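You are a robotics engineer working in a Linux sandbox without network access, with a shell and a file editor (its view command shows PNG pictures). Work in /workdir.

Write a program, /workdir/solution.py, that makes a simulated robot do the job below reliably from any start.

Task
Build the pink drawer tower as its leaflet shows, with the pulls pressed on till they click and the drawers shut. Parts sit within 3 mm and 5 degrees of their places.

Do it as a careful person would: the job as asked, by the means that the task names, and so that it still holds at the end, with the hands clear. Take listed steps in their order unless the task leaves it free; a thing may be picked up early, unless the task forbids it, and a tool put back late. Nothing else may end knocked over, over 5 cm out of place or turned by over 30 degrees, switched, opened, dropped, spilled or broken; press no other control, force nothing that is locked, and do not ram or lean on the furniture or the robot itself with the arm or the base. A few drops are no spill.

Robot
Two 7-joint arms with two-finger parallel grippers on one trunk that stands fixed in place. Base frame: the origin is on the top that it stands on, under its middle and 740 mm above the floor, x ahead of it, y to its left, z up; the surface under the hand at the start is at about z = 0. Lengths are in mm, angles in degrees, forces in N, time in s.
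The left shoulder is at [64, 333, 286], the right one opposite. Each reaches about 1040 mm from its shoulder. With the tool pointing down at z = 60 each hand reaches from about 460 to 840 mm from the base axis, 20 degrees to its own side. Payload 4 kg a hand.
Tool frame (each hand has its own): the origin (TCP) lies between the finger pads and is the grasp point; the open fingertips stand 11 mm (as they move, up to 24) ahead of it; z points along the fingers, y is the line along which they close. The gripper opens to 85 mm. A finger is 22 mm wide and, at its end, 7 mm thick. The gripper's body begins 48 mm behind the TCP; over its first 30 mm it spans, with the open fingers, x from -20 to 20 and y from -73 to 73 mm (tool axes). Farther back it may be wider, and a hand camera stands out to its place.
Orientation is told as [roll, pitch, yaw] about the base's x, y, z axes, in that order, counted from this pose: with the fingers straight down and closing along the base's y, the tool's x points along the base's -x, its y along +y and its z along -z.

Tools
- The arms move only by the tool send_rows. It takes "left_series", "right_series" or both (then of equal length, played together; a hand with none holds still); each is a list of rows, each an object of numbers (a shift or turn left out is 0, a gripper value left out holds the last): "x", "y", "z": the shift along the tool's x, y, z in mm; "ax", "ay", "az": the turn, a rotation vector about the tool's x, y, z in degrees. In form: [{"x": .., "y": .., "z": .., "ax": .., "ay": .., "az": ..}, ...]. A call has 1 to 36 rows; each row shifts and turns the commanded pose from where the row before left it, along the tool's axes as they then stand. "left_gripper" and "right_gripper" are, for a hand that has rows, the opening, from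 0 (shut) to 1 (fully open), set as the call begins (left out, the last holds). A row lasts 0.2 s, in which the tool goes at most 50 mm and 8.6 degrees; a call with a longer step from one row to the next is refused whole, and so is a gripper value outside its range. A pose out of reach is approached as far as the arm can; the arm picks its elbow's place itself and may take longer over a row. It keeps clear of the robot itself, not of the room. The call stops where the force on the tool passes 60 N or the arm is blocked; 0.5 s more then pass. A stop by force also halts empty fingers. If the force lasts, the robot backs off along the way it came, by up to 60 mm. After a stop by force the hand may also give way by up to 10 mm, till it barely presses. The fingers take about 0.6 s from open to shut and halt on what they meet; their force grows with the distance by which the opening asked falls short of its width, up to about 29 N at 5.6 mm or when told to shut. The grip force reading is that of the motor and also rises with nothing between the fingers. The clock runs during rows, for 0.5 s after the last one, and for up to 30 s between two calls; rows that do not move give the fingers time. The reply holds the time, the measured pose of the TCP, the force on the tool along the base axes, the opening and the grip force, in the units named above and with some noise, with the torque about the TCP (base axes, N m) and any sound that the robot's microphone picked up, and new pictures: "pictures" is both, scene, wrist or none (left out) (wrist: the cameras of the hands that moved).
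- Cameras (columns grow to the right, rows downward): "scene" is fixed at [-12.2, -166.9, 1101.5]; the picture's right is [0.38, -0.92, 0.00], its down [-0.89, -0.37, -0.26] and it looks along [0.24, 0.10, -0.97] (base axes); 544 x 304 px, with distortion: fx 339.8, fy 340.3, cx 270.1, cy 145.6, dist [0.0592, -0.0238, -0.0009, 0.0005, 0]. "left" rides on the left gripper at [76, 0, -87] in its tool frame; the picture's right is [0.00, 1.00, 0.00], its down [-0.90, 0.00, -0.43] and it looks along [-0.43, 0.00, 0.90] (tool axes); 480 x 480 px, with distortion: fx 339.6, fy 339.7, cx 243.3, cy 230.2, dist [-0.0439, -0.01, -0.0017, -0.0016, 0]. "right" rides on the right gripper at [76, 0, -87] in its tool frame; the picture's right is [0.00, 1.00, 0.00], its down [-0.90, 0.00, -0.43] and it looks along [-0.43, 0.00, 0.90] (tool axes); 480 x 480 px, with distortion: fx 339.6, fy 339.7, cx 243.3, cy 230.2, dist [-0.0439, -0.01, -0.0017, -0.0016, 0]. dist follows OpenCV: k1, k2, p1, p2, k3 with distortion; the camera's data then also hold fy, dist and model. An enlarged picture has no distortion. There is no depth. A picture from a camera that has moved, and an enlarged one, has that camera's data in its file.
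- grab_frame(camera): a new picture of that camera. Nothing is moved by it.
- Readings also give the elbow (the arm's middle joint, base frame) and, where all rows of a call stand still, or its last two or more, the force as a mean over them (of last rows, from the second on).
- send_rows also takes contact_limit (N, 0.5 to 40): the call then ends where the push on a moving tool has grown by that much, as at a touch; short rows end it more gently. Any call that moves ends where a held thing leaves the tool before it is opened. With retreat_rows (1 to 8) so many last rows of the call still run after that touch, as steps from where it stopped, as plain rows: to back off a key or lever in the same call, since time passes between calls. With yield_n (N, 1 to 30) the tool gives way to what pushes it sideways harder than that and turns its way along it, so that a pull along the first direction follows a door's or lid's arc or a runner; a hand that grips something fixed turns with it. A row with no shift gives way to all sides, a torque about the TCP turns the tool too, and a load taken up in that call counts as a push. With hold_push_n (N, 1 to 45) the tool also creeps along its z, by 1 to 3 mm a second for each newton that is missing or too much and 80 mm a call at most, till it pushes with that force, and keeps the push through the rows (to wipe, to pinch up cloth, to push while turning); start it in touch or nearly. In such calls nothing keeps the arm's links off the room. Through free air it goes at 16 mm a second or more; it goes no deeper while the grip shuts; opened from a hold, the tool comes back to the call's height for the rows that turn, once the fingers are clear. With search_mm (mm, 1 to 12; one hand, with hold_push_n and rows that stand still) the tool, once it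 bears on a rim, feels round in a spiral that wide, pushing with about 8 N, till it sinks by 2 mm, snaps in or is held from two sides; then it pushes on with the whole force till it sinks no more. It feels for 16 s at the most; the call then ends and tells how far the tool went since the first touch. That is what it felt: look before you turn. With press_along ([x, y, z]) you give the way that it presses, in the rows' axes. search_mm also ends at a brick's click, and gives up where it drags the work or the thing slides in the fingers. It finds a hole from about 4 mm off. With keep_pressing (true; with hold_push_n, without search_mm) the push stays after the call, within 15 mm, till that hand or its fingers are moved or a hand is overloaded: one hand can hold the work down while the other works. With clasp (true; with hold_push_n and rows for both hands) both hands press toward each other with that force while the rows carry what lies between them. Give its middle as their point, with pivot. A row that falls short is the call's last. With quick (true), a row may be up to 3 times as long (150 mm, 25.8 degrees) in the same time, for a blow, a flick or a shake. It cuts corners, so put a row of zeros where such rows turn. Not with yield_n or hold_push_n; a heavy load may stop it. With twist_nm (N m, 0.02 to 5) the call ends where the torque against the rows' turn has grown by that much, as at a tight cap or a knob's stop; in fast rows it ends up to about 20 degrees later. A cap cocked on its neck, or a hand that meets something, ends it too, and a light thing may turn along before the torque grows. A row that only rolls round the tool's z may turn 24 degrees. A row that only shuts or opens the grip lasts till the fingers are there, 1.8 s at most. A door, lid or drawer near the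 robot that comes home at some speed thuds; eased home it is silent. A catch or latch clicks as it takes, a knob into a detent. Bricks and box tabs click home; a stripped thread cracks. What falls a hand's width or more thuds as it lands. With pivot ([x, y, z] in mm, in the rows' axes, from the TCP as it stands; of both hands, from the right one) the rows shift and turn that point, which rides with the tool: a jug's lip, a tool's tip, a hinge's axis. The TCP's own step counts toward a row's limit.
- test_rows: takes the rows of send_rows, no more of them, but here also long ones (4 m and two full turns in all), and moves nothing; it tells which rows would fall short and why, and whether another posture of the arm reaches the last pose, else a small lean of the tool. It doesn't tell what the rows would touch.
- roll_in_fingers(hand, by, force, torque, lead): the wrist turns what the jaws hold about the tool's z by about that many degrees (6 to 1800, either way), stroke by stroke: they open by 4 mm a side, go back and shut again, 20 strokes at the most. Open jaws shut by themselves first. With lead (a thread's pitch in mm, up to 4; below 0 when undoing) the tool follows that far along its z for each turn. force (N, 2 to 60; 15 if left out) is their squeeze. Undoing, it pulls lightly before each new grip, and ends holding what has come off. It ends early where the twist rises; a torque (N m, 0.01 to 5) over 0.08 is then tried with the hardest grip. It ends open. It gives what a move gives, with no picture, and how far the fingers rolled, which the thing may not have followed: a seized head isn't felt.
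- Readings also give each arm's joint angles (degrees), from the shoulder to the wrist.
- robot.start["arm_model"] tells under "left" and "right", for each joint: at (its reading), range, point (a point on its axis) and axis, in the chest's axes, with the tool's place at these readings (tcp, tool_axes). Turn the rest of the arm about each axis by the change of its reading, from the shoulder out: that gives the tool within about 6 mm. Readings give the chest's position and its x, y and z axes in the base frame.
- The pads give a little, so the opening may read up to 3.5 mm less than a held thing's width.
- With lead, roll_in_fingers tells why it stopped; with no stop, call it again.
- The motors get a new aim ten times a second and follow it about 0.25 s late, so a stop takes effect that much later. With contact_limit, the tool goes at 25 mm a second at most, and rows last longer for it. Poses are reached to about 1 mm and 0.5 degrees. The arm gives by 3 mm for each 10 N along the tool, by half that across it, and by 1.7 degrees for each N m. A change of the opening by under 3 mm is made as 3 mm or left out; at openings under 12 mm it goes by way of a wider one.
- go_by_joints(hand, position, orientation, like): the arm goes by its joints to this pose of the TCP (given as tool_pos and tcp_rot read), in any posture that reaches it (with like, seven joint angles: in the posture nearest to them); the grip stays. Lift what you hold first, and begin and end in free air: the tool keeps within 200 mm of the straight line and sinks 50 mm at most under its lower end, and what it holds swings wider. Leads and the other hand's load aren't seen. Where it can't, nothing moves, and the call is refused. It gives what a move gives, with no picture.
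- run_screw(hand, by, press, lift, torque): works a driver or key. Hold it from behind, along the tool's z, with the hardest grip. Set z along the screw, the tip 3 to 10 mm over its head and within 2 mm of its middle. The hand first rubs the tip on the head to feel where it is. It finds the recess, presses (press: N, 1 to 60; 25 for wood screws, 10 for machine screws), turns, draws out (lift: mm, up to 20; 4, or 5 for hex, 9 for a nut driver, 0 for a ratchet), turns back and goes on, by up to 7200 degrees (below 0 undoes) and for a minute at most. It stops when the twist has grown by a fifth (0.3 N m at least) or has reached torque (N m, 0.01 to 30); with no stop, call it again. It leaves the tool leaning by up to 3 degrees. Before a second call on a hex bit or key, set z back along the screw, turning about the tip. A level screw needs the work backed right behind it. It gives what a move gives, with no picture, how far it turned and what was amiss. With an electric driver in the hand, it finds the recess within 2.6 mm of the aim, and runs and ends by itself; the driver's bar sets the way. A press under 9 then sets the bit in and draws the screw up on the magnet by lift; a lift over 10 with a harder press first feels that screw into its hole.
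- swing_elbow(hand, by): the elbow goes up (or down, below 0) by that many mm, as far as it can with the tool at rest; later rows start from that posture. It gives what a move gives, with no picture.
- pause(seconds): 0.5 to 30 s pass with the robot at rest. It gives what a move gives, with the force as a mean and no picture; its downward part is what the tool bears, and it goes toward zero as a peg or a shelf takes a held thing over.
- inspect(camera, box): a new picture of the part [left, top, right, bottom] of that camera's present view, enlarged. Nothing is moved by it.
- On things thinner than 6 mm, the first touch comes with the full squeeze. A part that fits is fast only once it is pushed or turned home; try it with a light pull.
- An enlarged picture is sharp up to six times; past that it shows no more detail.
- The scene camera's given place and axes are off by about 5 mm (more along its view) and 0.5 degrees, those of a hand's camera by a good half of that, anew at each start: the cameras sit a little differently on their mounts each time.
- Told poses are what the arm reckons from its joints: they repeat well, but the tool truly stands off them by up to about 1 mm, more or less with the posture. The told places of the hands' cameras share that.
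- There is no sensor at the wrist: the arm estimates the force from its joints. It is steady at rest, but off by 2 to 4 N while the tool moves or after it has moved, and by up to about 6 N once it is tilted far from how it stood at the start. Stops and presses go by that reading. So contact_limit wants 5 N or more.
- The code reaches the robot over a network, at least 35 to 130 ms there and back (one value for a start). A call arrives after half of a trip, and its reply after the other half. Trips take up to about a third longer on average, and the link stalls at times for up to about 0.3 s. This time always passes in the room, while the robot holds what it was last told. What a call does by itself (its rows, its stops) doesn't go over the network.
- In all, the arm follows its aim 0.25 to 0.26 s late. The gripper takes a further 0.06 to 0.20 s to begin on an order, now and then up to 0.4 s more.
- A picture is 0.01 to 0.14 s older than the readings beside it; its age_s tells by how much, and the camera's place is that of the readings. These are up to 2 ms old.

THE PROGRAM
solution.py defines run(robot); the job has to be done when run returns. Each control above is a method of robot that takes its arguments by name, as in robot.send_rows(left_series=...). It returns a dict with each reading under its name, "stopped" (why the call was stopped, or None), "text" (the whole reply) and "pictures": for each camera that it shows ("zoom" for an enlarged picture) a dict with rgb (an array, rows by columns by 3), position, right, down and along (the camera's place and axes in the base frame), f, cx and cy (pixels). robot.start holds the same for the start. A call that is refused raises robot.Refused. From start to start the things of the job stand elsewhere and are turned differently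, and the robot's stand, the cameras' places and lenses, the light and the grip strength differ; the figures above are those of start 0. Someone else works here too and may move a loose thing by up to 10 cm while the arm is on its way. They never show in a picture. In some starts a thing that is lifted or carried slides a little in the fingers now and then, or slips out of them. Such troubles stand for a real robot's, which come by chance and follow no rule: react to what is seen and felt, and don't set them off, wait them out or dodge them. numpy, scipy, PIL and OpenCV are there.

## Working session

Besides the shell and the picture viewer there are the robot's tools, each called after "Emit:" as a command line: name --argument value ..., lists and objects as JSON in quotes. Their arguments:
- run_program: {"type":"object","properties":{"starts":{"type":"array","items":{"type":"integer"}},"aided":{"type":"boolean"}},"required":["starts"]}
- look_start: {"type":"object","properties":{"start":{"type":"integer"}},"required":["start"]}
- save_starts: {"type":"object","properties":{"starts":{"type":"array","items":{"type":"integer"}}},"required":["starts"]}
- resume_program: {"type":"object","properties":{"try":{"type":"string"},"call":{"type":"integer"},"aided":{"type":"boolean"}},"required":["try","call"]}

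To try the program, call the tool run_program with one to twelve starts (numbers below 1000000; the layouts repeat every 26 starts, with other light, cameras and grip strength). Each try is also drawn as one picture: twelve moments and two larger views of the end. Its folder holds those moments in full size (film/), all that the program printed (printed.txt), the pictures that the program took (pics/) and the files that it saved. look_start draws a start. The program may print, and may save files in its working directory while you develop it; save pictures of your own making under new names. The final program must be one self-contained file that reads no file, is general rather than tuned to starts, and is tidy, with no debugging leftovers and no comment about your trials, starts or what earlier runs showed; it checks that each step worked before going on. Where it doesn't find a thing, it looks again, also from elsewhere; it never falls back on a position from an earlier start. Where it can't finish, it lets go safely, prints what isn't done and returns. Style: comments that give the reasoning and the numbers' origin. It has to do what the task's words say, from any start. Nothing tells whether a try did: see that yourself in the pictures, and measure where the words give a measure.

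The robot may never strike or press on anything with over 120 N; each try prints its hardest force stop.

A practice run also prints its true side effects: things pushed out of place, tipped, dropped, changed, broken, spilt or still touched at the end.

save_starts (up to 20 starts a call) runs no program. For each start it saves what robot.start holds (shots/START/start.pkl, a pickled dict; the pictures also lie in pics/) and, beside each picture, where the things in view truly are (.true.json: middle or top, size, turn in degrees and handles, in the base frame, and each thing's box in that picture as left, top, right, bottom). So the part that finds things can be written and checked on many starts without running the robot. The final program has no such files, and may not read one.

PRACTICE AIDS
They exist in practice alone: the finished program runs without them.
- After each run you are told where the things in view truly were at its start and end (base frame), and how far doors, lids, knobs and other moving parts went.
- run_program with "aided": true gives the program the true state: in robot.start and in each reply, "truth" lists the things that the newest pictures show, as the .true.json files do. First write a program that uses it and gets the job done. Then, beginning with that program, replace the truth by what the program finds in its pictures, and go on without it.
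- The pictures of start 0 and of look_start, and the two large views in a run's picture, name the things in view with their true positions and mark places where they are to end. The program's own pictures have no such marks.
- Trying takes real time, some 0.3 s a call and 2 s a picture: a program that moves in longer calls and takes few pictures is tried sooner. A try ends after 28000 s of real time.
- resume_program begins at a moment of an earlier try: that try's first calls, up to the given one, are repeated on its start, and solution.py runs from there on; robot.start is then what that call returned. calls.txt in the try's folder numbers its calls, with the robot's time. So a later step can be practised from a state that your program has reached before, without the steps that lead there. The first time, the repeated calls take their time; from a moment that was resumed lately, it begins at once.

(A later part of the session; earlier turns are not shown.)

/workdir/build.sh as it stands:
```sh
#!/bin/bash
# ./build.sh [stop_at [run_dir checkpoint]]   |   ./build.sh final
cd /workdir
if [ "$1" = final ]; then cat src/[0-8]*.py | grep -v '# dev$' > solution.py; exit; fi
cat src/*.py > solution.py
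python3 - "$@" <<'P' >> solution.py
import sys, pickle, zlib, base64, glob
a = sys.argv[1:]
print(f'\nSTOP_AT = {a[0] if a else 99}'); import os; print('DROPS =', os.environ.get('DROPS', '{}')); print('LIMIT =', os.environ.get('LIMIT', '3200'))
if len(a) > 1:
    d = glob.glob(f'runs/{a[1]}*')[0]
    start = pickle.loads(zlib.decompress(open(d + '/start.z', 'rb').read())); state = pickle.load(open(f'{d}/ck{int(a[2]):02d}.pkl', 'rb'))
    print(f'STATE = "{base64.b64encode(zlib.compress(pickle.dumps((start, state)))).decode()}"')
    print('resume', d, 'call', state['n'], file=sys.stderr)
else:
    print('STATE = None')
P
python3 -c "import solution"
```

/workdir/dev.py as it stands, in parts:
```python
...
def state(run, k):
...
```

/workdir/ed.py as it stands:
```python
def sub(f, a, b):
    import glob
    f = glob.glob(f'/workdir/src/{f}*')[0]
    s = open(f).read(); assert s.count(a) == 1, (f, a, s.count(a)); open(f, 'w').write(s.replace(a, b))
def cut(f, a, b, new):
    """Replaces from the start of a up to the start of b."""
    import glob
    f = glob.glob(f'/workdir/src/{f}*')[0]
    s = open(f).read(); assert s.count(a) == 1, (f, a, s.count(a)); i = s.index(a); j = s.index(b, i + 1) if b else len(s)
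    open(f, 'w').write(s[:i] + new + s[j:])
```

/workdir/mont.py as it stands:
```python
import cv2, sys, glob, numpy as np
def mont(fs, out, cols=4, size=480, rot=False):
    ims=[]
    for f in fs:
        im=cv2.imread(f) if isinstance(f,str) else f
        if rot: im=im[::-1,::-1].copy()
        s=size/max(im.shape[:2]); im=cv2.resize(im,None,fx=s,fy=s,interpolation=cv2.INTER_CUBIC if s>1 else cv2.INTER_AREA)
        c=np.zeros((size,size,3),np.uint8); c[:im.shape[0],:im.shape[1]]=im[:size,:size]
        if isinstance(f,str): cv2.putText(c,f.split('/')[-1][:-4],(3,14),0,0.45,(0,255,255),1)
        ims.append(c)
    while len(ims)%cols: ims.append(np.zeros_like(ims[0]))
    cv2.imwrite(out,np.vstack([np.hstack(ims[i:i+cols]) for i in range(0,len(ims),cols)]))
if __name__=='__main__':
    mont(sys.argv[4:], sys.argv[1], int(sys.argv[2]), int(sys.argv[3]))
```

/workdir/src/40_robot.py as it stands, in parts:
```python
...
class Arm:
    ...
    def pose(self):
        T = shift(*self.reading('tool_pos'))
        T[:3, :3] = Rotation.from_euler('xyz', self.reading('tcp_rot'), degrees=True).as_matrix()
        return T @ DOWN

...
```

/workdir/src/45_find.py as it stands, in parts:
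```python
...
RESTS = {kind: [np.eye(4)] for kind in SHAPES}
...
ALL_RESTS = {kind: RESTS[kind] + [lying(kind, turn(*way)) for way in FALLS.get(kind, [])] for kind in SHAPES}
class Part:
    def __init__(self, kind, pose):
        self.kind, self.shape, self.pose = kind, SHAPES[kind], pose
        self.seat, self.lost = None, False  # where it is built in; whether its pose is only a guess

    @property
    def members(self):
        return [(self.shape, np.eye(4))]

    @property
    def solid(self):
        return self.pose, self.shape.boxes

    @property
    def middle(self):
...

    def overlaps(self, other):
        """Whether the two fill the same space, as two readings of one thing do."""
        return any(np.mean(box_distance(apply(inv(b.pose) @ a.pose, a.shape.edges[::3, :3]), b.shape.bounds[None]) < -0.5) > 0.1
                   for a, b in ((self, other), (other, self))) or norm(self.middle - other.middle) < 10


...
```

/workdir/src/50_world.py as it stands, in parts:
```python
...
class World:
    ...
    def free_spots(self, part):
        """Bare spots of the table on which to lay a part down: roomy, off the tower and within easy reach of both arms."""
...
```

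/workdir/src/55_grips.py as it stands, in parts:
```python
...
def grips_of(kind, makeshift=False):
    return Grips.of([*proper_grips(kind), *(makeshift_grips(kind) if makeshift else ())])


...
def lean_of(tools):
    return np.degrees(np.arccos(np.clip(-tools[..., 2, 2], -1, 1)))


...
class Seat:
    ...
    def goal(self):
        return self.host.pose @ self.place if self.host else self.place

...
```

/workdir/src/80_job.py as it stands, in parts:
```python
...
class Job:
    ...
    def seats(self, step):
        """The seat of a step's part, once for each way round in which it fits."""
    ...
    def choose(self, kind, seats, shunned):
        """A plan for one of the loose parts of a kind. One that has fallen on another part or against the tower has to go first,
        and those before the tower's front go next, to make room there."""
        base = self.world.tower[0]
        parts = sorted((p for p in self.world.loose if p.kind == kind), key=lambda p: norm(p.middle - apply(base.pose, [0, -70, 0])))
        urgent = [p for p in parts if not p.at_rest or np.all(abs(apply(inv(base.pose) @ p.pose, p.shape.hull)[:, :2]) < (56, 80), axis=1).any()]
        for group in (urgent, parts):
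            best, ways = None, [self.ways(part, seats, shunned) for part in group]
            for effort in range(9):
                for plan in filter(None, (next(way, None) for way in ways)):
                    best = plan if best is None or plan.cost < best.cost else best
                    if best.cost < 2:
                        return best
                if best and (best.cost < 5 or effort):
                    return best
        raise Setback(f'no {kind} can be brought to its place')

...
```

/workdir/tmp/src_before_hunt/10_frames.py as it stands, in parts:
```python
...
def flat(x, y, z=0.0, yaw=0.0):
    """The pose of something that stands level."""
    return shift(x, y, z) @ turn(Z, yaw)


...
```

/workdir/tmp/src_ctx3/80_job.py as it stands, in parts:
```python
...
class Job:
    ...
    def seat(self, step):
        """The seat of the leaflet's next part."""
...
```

```bash
cd /workdir; cat /tmp/bash_jobs.1000/5c78d3e3a109/stdout | tail -8; cat /tmp/bash_jobs.1000/5c78d3e3a109/stderr; cat /tmp/bash_jobs.1000/5c78d3e3a109/rc; ps aux | grep t28 | head -3; sed -n 1,22p src/45_find.py; sed -n 38,56p src/80_job.py
```

```text
drawer [1. 0. 0.] r w30 c14.0 30>60 stop[ 0. -1.  0.] | r w76 c5.7 45>45 stop[0. 0. 1.] | r w3 c0.1 0>0 23
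drawer [ 0. -1.  0.] l w76 c6.5 37>53 stop[0. 0. 1.] | r w3 c0.1 0>0 13
drawer [ 0.  0. -1.] r w76 c11.8 38>53 stop[ 0. -1.  0.] | l w76 c5.8 45>45 stop[0. 0. 1.] | r w3 c0.1 0>0 49
divider [0. 0. 1.] r w3 c0.0 0>0 1
divider [0. 1. 0.] r w25 c16.4 0>0 stop[0. 1. 0.] | r w69 c10.5 52>38 stop[0. 0. 1.] | r w3 c0.0 0>0 19
divider [ 0. -1.  0.] r w69 c10.6 37>53 stop[0. 0. 1.] | r w3 c0.0 0>0 10
cup [0. 1. 0.] r w42 c3.8 30>60 1
cup [ 0.  0. -1.] r w42 c8.9 38>53 stop[0. 1. 0.] | r w42 c3.4 37>52 55

real	9m10.017s
user	8m12.481s
sys	0m55.148s
124
agent     7860  0.0  0.0   4320  2676 ?        S    14:40   0:00 grep t28


# ------------------------------------------------------------------ finding the parts

KIT = dict(base=1, wall=6, drawer=3, pull=3, divider=3, shelf=2, top=1, cup=1)


def lying(kind, rotation):
    """The pose of a part that is turned so and touches the table."""
    return shift(z=-apply(rotation, SHAPES[kind].hull)[:, 2].min()) @ rotation


# The ways in which the parts lie about. Walls stand in a rack 8 mm high and dividers in slots 4 mm above the table.
# A pull leans on its stem (30 degrees follow from its sizes) or stands on its flat back.
RESTS = {kind: [np.eye(4)] for kind in SHAPES}
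RESTS.update(wall=[shift(z=8)], divider=[shift(z=4)], pull=[lying('pull', turn(X, a)) for a in (30.4, -90)])

# The ways in which a part can be laid on the bare table to be taken anew.
STOPS = {**RESTS, 'wall': [np.eye(4)], 'divider': [np.eye(4)]}

# More such ways, for a part that has fallen over and takes two quarter turns to set upright. Stood on its stem, a pull falls forward.
HALFWAYS = dict(wall=[(Y, 90), (Y, -90)], drawer=[(X, -90)], pull=[(X, 0)], cup=[(X, 90)])
        return [Seat(flat(*spot, 0, yaw) @ rest) for rest in rests for yaw in range(0, 360, 60)]

    def ways(self, part, seats, shunned):
        """Plans for a part, or None, by ever more roundabout ways: straight to its seat, by way of a stop,
        with a poor grip and a stop at which it is set upright, or just into the open as it lies."""
        world, kind = self.world, part.kind
        yield plan_move(world, part, grips_of(kind), seats, (), shunned)
        spots = list(itertools.islice(world.free_spots(part), 3))
        for spot in spots[:2]:
            yield plan_move(world, part, grips_of(kind), seats, self.stops(spot, STOPS[kind]), shunned)
        rests = STOPS[kind] + [lying(kind, turn(*way)) for way in HALFWAYS.get(kind, [])] + [as_it_lies(part)] * part.at_rest
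        for spot in spots:
            yield plan_move(world, part, grips_of(kind, makeshift=True), seats, self.stops(spot, rests), shunned)
        grips = Grips.of(rough_grips(part)) if kind == 'pull' else grips_of(kind, makeshift=True)
        for spot in spots:
            yield plan_move(world, part, grips, self.stops(spot, [as_it_lies(part)]), (), shunned)

    def choose(self, kind, seats, shunned):
        """A plan for one of the loose parts of a kind. One that has fallen on another part or against the tower has to go first,
```

```bash
cd /workdir && cat > t28.py <<'P'
from dev import *
import time, sys
S.log = lambda *a: None
run = sys.argv[1]; kind = sys.argv[2]; ck = dict(wall=13, drawer=15, divider=17, cup=19, pull=16)[kind]
job = state(run, ck); w = job.world
parts = [p for p in w.loose if p.kind == kind]; part = parts[0]
for p in parts[1:]: w.parts.remove(p)
spot = next(w.free_spots(part)); print(len(S.grips_of(kind).poses), len(S.grips_of(kind, True).poses))
for rest in S.ALL_RESTS[kind][len(S.RESTS[kind]):]:
    part.pose = S.flat(*spot, 0, 25) @ rest; print(kind, np.round(rest[2, :3], 1))
    for hop in range(3):
        t = time.time()
        try: plan = job.choose(kind, job.seats(ck - 1), [])
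        except S.Setback as e: print(e); break
        print(f"    {plan.arm.name[0]} w{plan.width:.0f} c{plan.cost:.1f} {S.lean_of(part.pose @ plan.grip):.0f}>{S.lean_of(plan.seat.goal @ plan.grip):.0f}" + ('' if plan.seat.host else f' stop{np.round(plan.seat.goal[2, :3], 1)}'), round(time.time() - t), flush=True)
        if plan.seat.host: break
        part.pose = plan.seat.goal
P
timeout 400 python3 t28.py 024_start79 pull
```

```text
28820 28820
pull [ 0.  0. -1.]
    l w22 c9.7 0>0 stop[ 0.  0. -1.] 107
    r w22 c9.8 0>0 stop[ 0.  0. -1.] 96
    r w22 c9.8 0>0 stop[ 0.  0. -1.] 116
pull [-1.  0.  0.]
    r w21 c9.0 8>8 stop[-1.  0.  0.] 40
    l w21 c6.6 52>38 stop[0. 0. 1.] 36
    r w26 c0.9 0>0 1
```

```bash
cd /workdir && python3 - <<'P'
from ed import *
sub('45', "pull=[(X, 0)], cup", "pull=[(X, 0), (X, 90)], cup")
P
./build.sh; timeout 500 python3 t28.py 024_start79 pull
```

```text
28820 28820
pull [ 0.  0. -1.]
    l w22 c9.7 0>0 stop[ 0.  0. -1.] 139
    r w26 c11.6 38>53 stop[0. 1. 0.] 41
    l w26 c5.3 30>30 stop[0.  0.5 0.9] 16
pull [-1.  0.  0.]
    r w21 c9.0 8>8 stop[-1.  0.  0.] 83
    l w21 c6.6 52>38 stop[0. 0. 1.] 66
    r w26 c0.9 0>0 2
pull [1. 0. 0.]
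    r w21 c6.8 45>45 stop[0. 0. 1.] 53
    r w26 c0.9 0>0 2
pull [0. 1. 0.]
    l w26 c7.7 0>60 stop[0.  0.5 0.9] 11
    r w26 c1.7 15>15 1
```

```bash
cd /workdir && python3 - <<'P'
from ed import *
cut('45', '''    @property
    def at_rest(self):''', "    def overlaps(self", '''    def lies(self, rests):
        """Whether it lies in one of these ways, and so on no other part."""
        return any(np.all(abs(self.pose[2] - rest[2]) < [0.03, 0.03, 0.03, 1.5]) for rest in rests[self.kind])

''')
sub('80', "* part.at_rest", "* part.lies(ALL_RESTS)")
sub('80', "not p.at_rest or", "not p.lies(RESTS) or")
sub('80', "One that has fallen on another part or against the tower has to go first,", "One that has fallen may lie in the way, or against the tower, so it goes first;")
sub('80', "        and those before the tower's front go next", "        those before the tower's front go next")
P
DROPS='{1: 0.15, 2: 0.2, 3: 0.25, 4: 0.2}' LIMIT=1900 ./build.sh 6
```

```text
(no output)
```

Emit:
run_program --starts '[103,95,106,100]'

```text
start 103: the program ran to its end; ended at 1910 s after 590 calls; force stops 0; side effects: none; picture: runs/027_start103/film.png
truly, at the start (base frame, mm): tower base middle [333.0, 281.0, 9.0], turned 90.0 degrees; side wall middle [302.0, 417.0, 33.0], turned -53.0 degrees; side wall middle [278.0, 449.0, 33.0], turned -53.0 degrees; tower drawer middle [235.0, 63.0, 15.0], turned 76.0 degrees; drawer divider middle [405.0, -16.0, 17.0], turned -84.0 degrees; tower shelf middle [468.0, 413.0, 9.0], turned -169.0 degrees; side wall middle [253.0, 481.0, 33.0], turned -53.0 degrees; side wall middle [229.0, 513.0, 33.0], turned -53.0 degrees; tower drawer middle [177.0, -75.0, 15.0], turned 72.0 degrees; drawer divider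 middle [449.0, -11.0, 17.0], turned -84.0 degrees; tower shelf middle [476.0, 569.0, 9.0], turned 108.0 degrees; side wall middle [205.0, 545.0, 33.0], turned -53.0 degrees; tower drawer middle [446.0, 95.0, 15.0], turned -90.0 degrees; drawer divider middle [492.0, -6.0, 17.0], turned -84.0 degrees; tower top middle [473.0, 239.0, 8.0], turned -95.0 degrees; brush cup middle [170.0, 223.0, 24.0], turned 22.0 degrees
truly, at the end (base frame, mm): tower base middle [334.0, 281.0, 9.0], turned 90.0 degrees; side wall middle [334.0, 236.0, 34.0], turned -90.0 degrees; side wall middle [334.0, 326.0, 34.0], turned -90.0 degrees; tower drawer middle [235.0, 63.0, 15.0], turned 76.0 degrees; drawer divider middle [405.0, -16.0, 17.0], turned -84.0 degrees; tower shelf middle [468.0, 413.0, 9.0], turned -169.0 degrees; side wall middle [253.0, 481.0, 33.0], turned -53.0 degrees; side wall middle [229.0, 513.0, 33.0], turned -53.0 degrees; tower drawer middle [177.0, -75.0, 15.0], turned 72.0 degrees; drawer divider middle [449.0, -11.0, 17.0], turned -84.0 degrees; tower shelf middle [476.0, 569.0, 9.0], turned 108.0 degrees; side wall middle [205.0, 544.0, 33.0], turned -53.0 degrees; side wall middle [181.0, 576.0, 33.0], turned -53.0 degrees; tower drawer middle [340.0, 281.0, 24.0], turned 90.0 degrees; drawer divider middle [492.0, -6.0, 17.0], turned -84.0 degrees; tower top middle [473.0, 239.0, 8.0], turned -95.0 degrees

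start 95: the program ran to its end; ended at 1228 s after 433 calls; force stops 0; side effects: none; picture: runs/027_start95/film.png
truly, at the start (base frame, mm): tower base middle [207.0, -31.0, 9.0], turned 45.0 degrees; side wall middle [229.0, 79.0, 33.0], turned -91.0 degrees; side wall middle [230.0, 119.0, 33.0], turned -91.0 degrees; tower drawer middle [155.0, -184.0, 15.0], turned -103.0 degrees; drawer divider middle [363.0, -325.0, 17.0], turned -91.0 degrees; tower shelf middle [391.0, 130.0, 9.0], turned -100.0 degrees; side wall middle [231.0, 159.0, 33.0], turned -91.0 degrees; side wall middle [231.0, 199.0, 33.0], turned -91.0 degrees; tower drawer middle [233.0, -295.0, 15.0], turned -88.0 degrees; drawer divider middle [407.0, -325.0, 17.0], turned -91.0 degrees; tower shelf middle [461.0, 293.0, 9.0], turned 24.0 degrees; side wall middle [232.0, 239.0, 33.0], turned -91.0 degrees; side wall middle [233.0, 279.0, 33.0], turned -91.0 degrees; tower drawer middle [375.0, -213.0, 15.0], turned -81.0 degrees; drawer divider middle [451.0, -326.0, 17.0], turned -91.0 degrees; tower top middle [385.0, -89.0, 8.0], turned -89.0 degrees
truly, at the end (base frame, mm): tower base middle [205.0, -30.0, 9.0], turned 45.0 degrees; side wall middle [173.0, -61.0, 34.0], turned -135.0 degrees; side wall middle [236.0, 2.0, 34.0], turned 45.0 degrees; tower drawer middle [209.0, -35.0, 24.0], turned 45.0 degrees; drawer divider middle [205.0, -31.0, 26.0], turned -135.0 degrees; tower shelf middle [391.0, 130.0, 9.0], turned -100.0 degrees; side wall middle [231.0, 158.0, 33.0], turned -91.0 degrees; side wall middle [232.0, 198.0, 33.0], turned -91.0 degrees; tower shelf middle [461.0, 293.0, 9.0], turned 24.0 degrees; side wall middle [232.0,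 238.0, 33.0], turned -91.0 degrees; side wall middle [233.0, 278.0, 33.0], turned -91.0 degrees; tower drawer middle [375.0, -213.0, 15.0], turned -81.0 degrees; tower top middle [385.0, -89.0, 8.0], turned -89.0 degrees; brush cup middle [398.0, -465.0, 24.0], turned -91.0 degrees; drawer pull middle [251.0, -77.0, 25.0], turned 45.0 degrees; peg board middle [231.0, 178.0, 7.0], turned -91.0 degrees

start 106: the program ran to its end; ended at 1172 s after 424 calls; force stops 0; side effects: none; picture: runs/027_start106/film.png
truly, at the start (base frame, mm): tower base middle [285.0, -65.0, 9.0], turned -149.0 degrees; side wall middle [304.0, 53.0, 33.0], turned -82.0 degrees; side wall middle [299.0, 92.0, 33.0], turned -82.0 degrees; tower drawer middle [289.0, -199.0, 15.0], turned -90.0 degrees; drawer divider middle [411.0, -324.0, 17.0], turned -90.0 degrees; tower shelf middle [469.0, 104.0, 9.0], turned 89.0 degrees; side wall middle [294.0, 132.0, 33.0], turned -82.0 degrees; side wall middle [288.0, 172.0, 33.0], turned -82.0 degrees; tower drawer middle [305.0, -297.0, 15.0], turned -89.0 degrees; drawer divider middle [455.0, -324.0, 17.0], turned -90.0 degrees; tower shelf middle [531.0, 272.0, 9.0], turned -98.0 degrees; side wall middle [283.0, 211.0, 33.0], turned -82.0 degrees; side wall middle [278.0, 251.0, 33.0], turned -82.0 degrees; tower drawer middle [440.0, -186.0, 15.0], turned -164.0 degrees; drawer divider middle [499.0, -324.0, 17.0], turned -90.0 degrees; tower top middle [463.0, -36.0, 8.0], turned -100.0 degrees
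truly, at the end (base frame, mm): tower base middle [286.0, -67.0, 9.0], turned -149.0 degrees; side wall middle [325.0, -43.0, 34.0], turned 31.0 degrees; side wall middle [247.0, -90.0, 34.0], turned -149.0 degrees; tower drawer middle [283.0, -59.0, 24.0], turned -149.0 degrees; drawer divider middle [286.0, -64.0, 26.0], turned -149.0 degrees; tower shelf middle [469.0, 104.0, 9.0], turned 89.0 degrees; side wall middle [294.0, 132.0, 33.0], turned -82.0 degrees; side wall middle [288.0, 172.0, 33.0], turned -82.0 degrees; tower drawer middle [305.0, -297.0, 15.0], turned -89.0 degrees; drawer divider middle [455.0, -324.0, 17.0], turned -90.0 degrees; tower shelf middle [495.0, 330.0, 9.0], turned -97.0 degrees; side wall middle [283.0, 211.0, 33.0], turned -82.0 degrees; side wall middle [278.0, 251.0, 33.0], turned -82.0 degrees; tower drawer middle [440.0, -186.0, 15.0], turned -164.0 degrees; drawer divider middle [499.0, -324.0, 17.0], turned -90.0 degrees; tower top middle [463.0, -36.0, 8.0], turned -100.0 degrees

start 100: the program ran to its end; ended at 890 s after 369 calls; force stops 0; side effects: none; picture: runs/027_start100/film.png
truly, at the start (base frame, mm): tower base middle [288.0, -39.0, 9.0], turned -137.0 degrees; side wall middle [191.0, 85.0, 33.0], turned -99.0 degrees; side wall middle [197.0, 124.0, 33.0], turned -99.0 degrees; tower drawer middle [290.0, -177.0, 15.0], turned -82.0 degrees; drawer divider middle [411.0, -324.0, 17.0], turned -90.0 degrees; tower shelf middle [468.0, 108.0, 9.0], turned 96.0 degrees; side wall middle [203.0, 164.0, 33.0], turned -99.0 degrees; side wall middle [210.0, 203.0, 33.0], turned -99.0 degrees; tower drawer middle [205.0, -302.0, 15.0], turned 73.0 degrees; drawer divider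 middle [455.0, -324.0, 17.0], turned -90.0 degrees; tower shelf middle [414.0, 255.0, 9.0], turned -62.0 degrees; side wall middle [216.0, 243.0, 33.0], turned -99.0 degrees; side wall middle [222.0, 282.0, 33.0], turned -99.0 degrees; tower drawer middle [462.0, -168.0, 15.0], turned 8.0 degrees; drawer divider middle [499.0, -324.0, 17.0], turned -90.0 degrees; tower top middle [461.0, -27.0, 8.0], turned -81.0 degrees
truly, at the end (base frame, mm): tower base middle [290.0, -41.0, 9.0], turned -137.0 degrees; side wall middle [323.0, -10.0, 34.0], turned 43.0 degrees; side wall middle [257.0, -71.0, 34.0], turned 43.0 degrees; tower drawer middle [285.0, -36.0, 24.0], turned -137.0 degrees; drawer divider middle [289.0, -40.0, 26.0], turned -138.0 degrees; tower shelf middle [468.0, 108.0, 9.0], turned 96.0 degrees; side wall middle [203.0, 164.0, 33.0], turned -99.0 degrees; side wall middle [210.0, 203.0, 33.0], turned -99.0 degrees; tower drawer middle [205.0, -302.0, 15.0], turned 73.0 degrees; drawer divider middle [455.0, -324.0, 17.0], turned -90.0 degrees; tower shelf middle [414.0, 255.0, 9.0], turned -62.0 degrees; side wall middle [216.0, 243.0, 33.0], turned -99.0 degrees; side wall middle [222.0, 282.0, 33.0], turned -99.0 degrees; tower drawer middle [462.0, -168.0, 15.0], turned 8.0 degrees; drawer divider middle [499.0, -324.0, 17.0], turned -90.0 degrees; tower top middle [461.0, -27.0, 8.0], turned -81.0 degrees
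```

```bash
cd /workdir; for s in 103 95 106 100; do echo "== $s"; W=1500 ./sm 027_start$s; done
```

```text
== 103
 found Counter({'wall': 6, 'drawer': 3, 'divider': 3, 'pull': 3, 'shelf': 2, 'top': 1, 'base': 1, 'cu found Counter({'wall': 6, 'drawer': 3, 'divider': 3, 'pull': 3, 'shelf': 2, 'top': 1, 'base': 1, 'cu se.58 an.57 NOTE any 336 330 [-0.01 -0.01 1. 0.41] 0.0 se.31(f003) an.32(f004) NOTE any 11 15 [-0.03 0.46 -0.89 15.49] 0.0 se.35(f005) an.36(f006) NOTE any 22 25 [ 0. 0.49 0.87 11.01] 0.0 se.39(f007) an.40 NOTE any 32 33 [-0.02 0.48 0.88 8.08] 0.0
1: wall L w12 c0.43 se.63 ha.49 to.70 v0 ha.56 to.71 ch.56 ok
2: wall L w12 c0.51 se.68 NOTE drop wall [278. 448. 58. 0. -0. 127.] <dropped on purpose> NOTE stray 0.6 0.0 [277. 449. 10. -0. -0. 127.] se.52 an.52 NOTE any 185 187 [ 0. 0.01 1. 12.09] 0.0 to.68 TM[-1.7,-0.5,-0.3,-0.2] ch.66 ok wall L w12 c0.5 se.51 ha.51 SLID[0,0,8,0,0,0] to.62 v-0 ha.54 to.77 ch.62 CK[-1.7,0.7,0.8,0.4,2.3,0.0]
3: drawer L w2.8 c0.12 se.69 NOTE drop drawer [ 453. 97. 100. 0. 0. -104.] "heard: thud" <dropped on purpose> NOTE stray 0.59 0.0 [ 454. 98. -1. -1. -0. -110.] se.55 an.55 NOTE any 369 371 [-0.02 -0. 1. 0.52] 0.0 drawer L w2.8 c0.12 se.62 ha.45 to.63 v0 ha.52 to.62 ch.61 CK[-1.8,1.6,-2.3,-0.0,1.6,0.1] to.62 ch.68 ok
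4: pull R w26.0 c2.25 se.66 NOTE drop pull [ 472. -196. 298. 16. 15. 84.] "heard: thud" <dropped on purpose> NOTE stray 0.34 0.0 [ 252. -434. 5. 13. -5. -94.] NOTE stray 0.0 0.0 [457. -40. 191. 60. -4. -64.] NOTE nudged pull 0.63 [-2.5 1.5 -0.9 0. -0.7 -1.1] NOTE stray 0.7 0.0 [438. 113. 8. 0. -1. 81.] se.55 an.55 NOTE any 54 62 [-0.03 0.01 1. -0.04] 0.0 pull R w26.0 c1.08 se.48 se.47 an.61 NOTE any 31 70 [ 0.02 0.08 1. -0.93] 0.0 ha.78 SLID[0,0,8,0,0,0] to.74 ho.61 v1 ha.82 pressed [ 1.7 0.4 -21.2] to.68 ho.67 ch.30(f049) CK[-0.7,1.9,-0.7,0.1,0.0,0.4] to.65 ho.68 ch.11(f052) ok to.62 ho.58 ch.08(f055) ok se.25(f056) an.26(f057) NOTE any -3 2 [-0. -0.17 0.99 14.14] 0.0 <the pull does not sit right> NOTE stray 0.63 0.0 [414. 282. 15. 73. -69. -59.] se.29(f058) an.29(f059) NOTE any 3 8 [ 0.03 1. -0.07 13.13] 0.0 NOTE nudged divider 0.46 [-4.7 1.7 -0. -0. -0. 0.7] NOTE nudged pull 0.54 [ 4.1 -0.2 0.1 -0. 1.3 2.2] NOTE stray 0.6 0.0 [413. 283. 14. 65. -58. -67.] se.35(f060) an.35(f061) NOTE any 20 20 [ 0.05 0.98 0.18 16.82] 0.0 NOTE nudged divider 0.64 [ 7.2 -2.3 0. 0. 0. -0.5] NOTE stray 0.63 0.0 [414. 283. 16. 70. -68. -65.] se.25(f062) an.27(f063) NOTE any -1 4 [ 0.08 1. -0.04 18.14] 0.0 se.28(f064) an.32(f065) NOTE any 4 14 [ 0.02 1. -0.02 17.88] 0.0 NOTE stray 0.65 0.0 [414. 283. 17. 67. -63. -63.] se.24(f066) an.27(f067) NOTE any -2 5 [ 0.24 0.97 -0.04 19.04] 0.0 NOTE nudged divider 0.47 [-7.8 2.2 -0. -0. -0. 0.5] NOTE stray 0.56 0.0 [413. 282. 5. -63. -67. 79.] se.24(f068)
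== 95
 found Counter({'wall': 6, 'drawer': 3, 'divider': 3, 'pull': 3, 'shelf': 2, 'top': 1, 'base': 1, 'cu found Counter({'wall': 6, 'drawer': 3, 'divider': 3, 'pull': 3, 'shelf': 2, 'top': 1, 'base': 1, 'cu se.69 se.51 an.51 NOTE any 55 55 [-0.03 0.47 0.88 7.08] 0.0 se.54 an.54 NOTE any 58 58 [-0.01 0.53 0.85 8.54] 0.0 se.54 an.58 NOTE any 63 70 [0.01 0.46 0.89 7.11] 0.0
1: wall L w12 c0.31 se.61 ha.51 to.73 TM[0.4,1.5,-0.7,0.2] v1 ha.60 to.75 ch.56 CK[-1.6,-0.2,0.8,-0.6,1.9,-0.3]
2: wall R w12 c0.17 se.67 NOTE drop wall [230. 118. 54. -0. -0. 88.] <dropped on purpose> NOTE nudged wall 0.67 [-1.2 -2.8 -0. -0. -0. -0.1] NOTE stray 0.75 0.0 [230. 114. 14. 64. -67. 71.] se.71 an.71 NOTE any 361 361 [-0.99 0.01 0.14 13.76] 0.0 to.73 ch.69 ok wall L w6 c9.42 STOP se.66 ha.65 v-1 se.64 wall L w12 c0.11 se.62 ha.49 to.66 v1 ha.58 to.65 ch.59 ok
3: drawer L w2.8 c0.14 se.65 NOTE drop drawer [ 158. -180. 101. -0. -0. -95.] "heard: thud" <dropped on purpose> NOTE stray 0.61 0.0 [ 151. -176. 2. -0. -0. -88.] se.69 an.69 NOTE any 546 546 [ 0.01 -0.01 1. -0.28] 0.0 to.56 ch.55 CK[-1.8,0.0,0.1,0.1,2.8,0.2] to.57 ch.48 CK[1.7,-0.2,0.5,-0.2,-3.1,-0.1] drawer L w2.8 c0.73 se.69 ha.64 to.63 v-1 ha.56 to.53 ch.63 ok
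4: pull R w26.0 c1.75 se.50 NOTE drop pull [ 308. -342. 109. 19. 26. 87.] "heard: thud" <dropped on purpose> NOTE stray 0.7 0.0 [ 192. -451. 2. -2. -0. -11.] se.42 an.40 NOTE any 25 30 [ 0.01 0.08 1. -1.05] 0.0 NOTE stray 0.39 0.42 [ 382. -468. 65. -31. 139. 42.] se.39(f044) an.36(f045) NOTE any 26 22 [-0.01 -0.96 -0.29 52.29] 0.16 se.48 an.48 NOTE any 53 53 [-0.01 0.02 -1. 10.49] 0.0 pull R w26.0 c3.82 STOP se.49 se.51 an.51 NOTE any 59 59 [-0.02 0.48 0.88 7.81] 0.0 ha.78 v-1 se.55 an.55 NOTE any 65 65 [0.01 0.52 0.85 8.01] 0.0 pull R w26.0 c1.83 se.39(f054) se.50 an.50 NOTE any 55 55 [-0. 0.51 0.86 7.64] 0.0 ha.68 to.72 ho.61 "heard: snap" v0 ha.56 to.75 ho.68 ch.87 ok
5: divider R w3.0 c0.2 se.74 NOTE drop divider [ 364. -302. 99. 0. -0. 86.] "heard: thud" <dropped on purpose> NOTE stray 0.68 0.0 [ 362. -291. 11. 0. 2. -97.] se.72 an.72 NOTE any 180 181 [-0. 0. 1. 12.1] 0.0 divider R w3.0 c0.15 se.70 ha.65 to.70 ho.62 v-0 ha.68 to.71 ho.58 ch.73 ok to.59 ch.59 ok to.61 ch.00(f078) CK[-3.0,-3.0,0.0,0.0,0.0,0.0] to.73 ch.72 ok
6:
== 106
 found Counter({'wall': 6, 'drawer': 3, 'divider': 3, 'pull': 3, 'shelf': 2, 'top': 1, 'base': 1, 'cu found Counter({'wall': 6, 'drawer': 3, 'divider': 3, 'pull': 3, 'shelf': 2, 'top': 1, 'base': 1, 'cu se.72 se.43 an.46 NOTE any 40 46 [0.02 0.54 0.84 7.81] 0.0 se.57 an.57 NOTE any 70 70 [-0.01 0.5 0.86 7.34] 0.0 se.25(f006) an.41 NOTE any -1 34 [ 0.5 0.1 -0.86 14.78] 0.0
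1: wall R w12 c0.17 se.70 ha.66 to.78 v1 ha.65 to.80 ch.65 ok
2: wall L w12 c0.24 se.71 NOTE drop wall [299. 94. 102. 0. 0. 98.] <dropped on purpose> NOTE stray 0.68 0.0 [298. 93. 9. 0. -1. 97.] se.67 an.67 NOTE any 293 292 [-0. -0. 1. 8.41] 0.0 to.65 TM[-3.4,-1.7,0.8,-0.1] ch.62 CK[-2.0,-1.0,0.1,-0.6,2.9,-0.9] wall L w12 c0.24 se.70 ha.48 to.71 TM[1.7,0.3,-0.7,0.1] v0 ha.63 to.73 ch.60 CK[-1.5,-0.3,0.4,-0.6,2.0,-0.4]
3: drawer L w2.8 c0.15 se.70 NOTE drop drawer [ 294. -198. 85. -0. -0. -90.] <dropped on purpose> NOTE stray 0.71 0.0 [ 293. -197. 0. 1. 1. -90.] se.48 an.49 NOTE any 296 302 [ 0.02 -0. 1. 0.26] 0.0 to.62 ch.58 CK[-1.7,-1.7,0.2,-0.9,2.5,-0.3] to.63 ch.63 ok drawer L w2.8 c0.16 se.72 ha.53 to.69 v1 ha.54 to.68 ch.66 ok
4: pull R w30.0 c11.99 STOP se.39(f038) se.34(f039) an.43 NOTE any 22 42 [ 0.42 0.25 -0.87 17.54] 0.0 <the pull lies otherwise than planned for> pull R w26.0 c12.14 STOP se.62 ha.45 v1 se.45 an.51 NOTE any 43 55 [ 0.05 1. 0.02 14.76] 0.0 pull L w26.0 c5.64 STOP se.38(f045) se.47 an.45 NOTE any 46 41 [ 0.02 1. -0.02 16.29] 0.0 ha.54 SLID[-3,0,4,0,-1,0] v-2 se.54 an.54 NOTE any 66 67 [-0.01 0.52 0.86 7.98] 0.0 pull R w26.0 c1.72 se.71 NOTE drop pull [491. 198. 110. 27. -16. -58.] <dropped on purpose> NOTE stray 0.72 0.0 [537. 78. 3. -73. 64. -68.] se.49 an.49 NOTE any 51 51 [ 0. -1. -0.01 5.1 ] 0.0 pull R w26.0 c2.74 se.61 ha.73 to.64 TM[-0.2,3.0,0.8,-0.0] ho.55 "heard: snap" v0 ha.86 to.68 ho.68 ch.84 ok
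5: divider R w3.0 c0.04 se.73 NOTE drop divider [ 410. -306. 100. 0. 0. 97.] "heard: thud" <dropped on purpose> NOTE stray 0.69 0.0 [ 409. -306. 10. 0. 1. -83.] se.64 an.58 NOTE any 98 86 [ 0. -0.01 1. 9.14] 0.0 divider R w3.0 c0.03 se.66 ha.54 to.72 ho.62 v-1 ha.69 to.71 ho.69 ch.72 ok to.72 ch.70 ok to.58 ch.53 CK[0.5,-0.2,1.9,0.8,-0.9,-0.1]
6:
== 100
 found Counter({'wall': 6, 'drawer': 3, 'divider': 3, 'pull': 3, 'shelf': 2, 'top': 1, 'base': 1, 'cu found Counter({'wall': 6, 'drawer': 3, 'divider': 3, 'pull': 3, 'shelf': 2, 'top': 1, 'base': 1, 'cu se.76 se.65 se.34(f003) an.50 NOTE any 19 54 [0.21 0.42 0.88 9.45] 0.0 se.62
1: wall R w12 c0.17 se.70 ha.59 to.77 v1 ha.69 to.81 ch.63 CK[-1.5,-0.1,0.5,-0.3,2.2,-0.0]
2: wall R w12 c0.2 se.71 NOTE drop wall [202. 116. 99. -0. -0. 88.] "heard: thud" <dropped on purpose> NOTE stray 0.66 0.0 [221. 101. 6. 0. -0. 88.] se.58 an.58 NOTE any 165 167 [-0.01 -0.01 1. 5.42] 0.0 wall R w12 c0.05 se.70 ha.55 to.69 v-1 ha.65 to.67 ch.73 ok
3: drawer R w2.8 c0.15 se.76 NOTE drop drawer [ 295. -176. 86. 0. 0. -82.] "heard: thud" <dropped on purpose> NOTE stray 0.7 0.0 [ 291. -177. -1. -1. 1. -83.] se.71 an.71 NOTE any 536 536 [ 0. -0. 1. 0.51] 0.0 to.68 ch.57 CK[-1.8,0.0,0.7,-0.6,3.5,0.3] to.66 ch.64 ok drawer L w2.8 c0.15 se.68 ha.66 to.66 v1 ha.65 to.66 ch.69 ok
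4: pull L w26.0 c2.28 se.70 NOTE drop pull [ 368. -315. 107. 17. -21. -72.] "heard: thud" <dropped on purpose> NOTE stray 0.67 0.0 [ 364. -294. 2. -78. 64. -73.] se.39(f035) an.44 NOTE any 28 36 [ 0.01 -1. 0.01 6.35] 0.0 pull R w26.0 c2.71 se.62 ha.74 to.65 ho.55 "heard: snap" v0 ha.79 to.69 ho.68 ch.88 ok
5: divider R w3.0 c0.04 se.76 NOTE drop divider [ 411. -305. 100. -0. -0. 98.] "heard: thud" <dropped on purpose> NOTE stray 0.66 0.0 [ 410. -291. 11. 1. 2. 103.] se.52 an.53 NOTE any 75 80 [-0.04 -0.02 1. 6.12] 0.0 divider R w3.0 c0.04 se.63 ha.69 SLID[-1,0,-5,0,0,0] to.72 ho.56 v22 ha.60 <the divider does not go in> to.70 ch.71 ok to.60 ch.60 ok ha.74 to.72 ho.57 v22 ha.58 v22 ha.63 v-3 ha.72 to.70 ho.70 ch.72 ok to.69 ch.70 ok to.55 ch.60 ok
6:
```

```bash
cd /workdir && d=runs/027_start103; ls $d | grep -E "f00[3-8]|f04[5-9]|f05[0-9]"; python3 mont.py tmp/m.png 5 380 $d/f003*0.jpg $d/f003*1.jpg $d/f005*0.jpg $d/f005*1.jpg $d/f007*0.jpg $d/f049*.jpg $d/f052*.jpg $d/f055*.jpg $d/f056*.jpg $d/f058*.jpg $d/f061*.jpg
```

```text
f003_see_pull0.jpg
f003_see_pull1.jpg
f004_any_pull0.jpg
f004_any_pull1.jpg
f005_see_pull0.jpg
f005_see_pull1.jpg
f006_any_pull0.jpg
f006_any_pull1.jpg
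f007_see_pull0.jpg
f007_see_pull1.jpg
f008_any_pull0.jpg
f008_any_pull1.jpg
f045_host0.jpg
f045_host1.jpg
f046_hand_pull0.jpg
f047_tower0.jpg
f048_host0.jpg
f049_check_pull0.jpg
f050_tower0.jpg
f051_host0.jpg
f052_check_pull0.jpg
f053_tower0.jpg
f054_host0.jpg
f055_check_pull0.jpg
f056_see_pull0.jpg
f056_see_pull1.jpg
f057_any_pull0.jpg
f057_any_pull1.jpg
f058_see_pull0.jpg
f058_see_pull1.jpg
f059_any_pull0.jpg
f059_any_pull1.jpg
```

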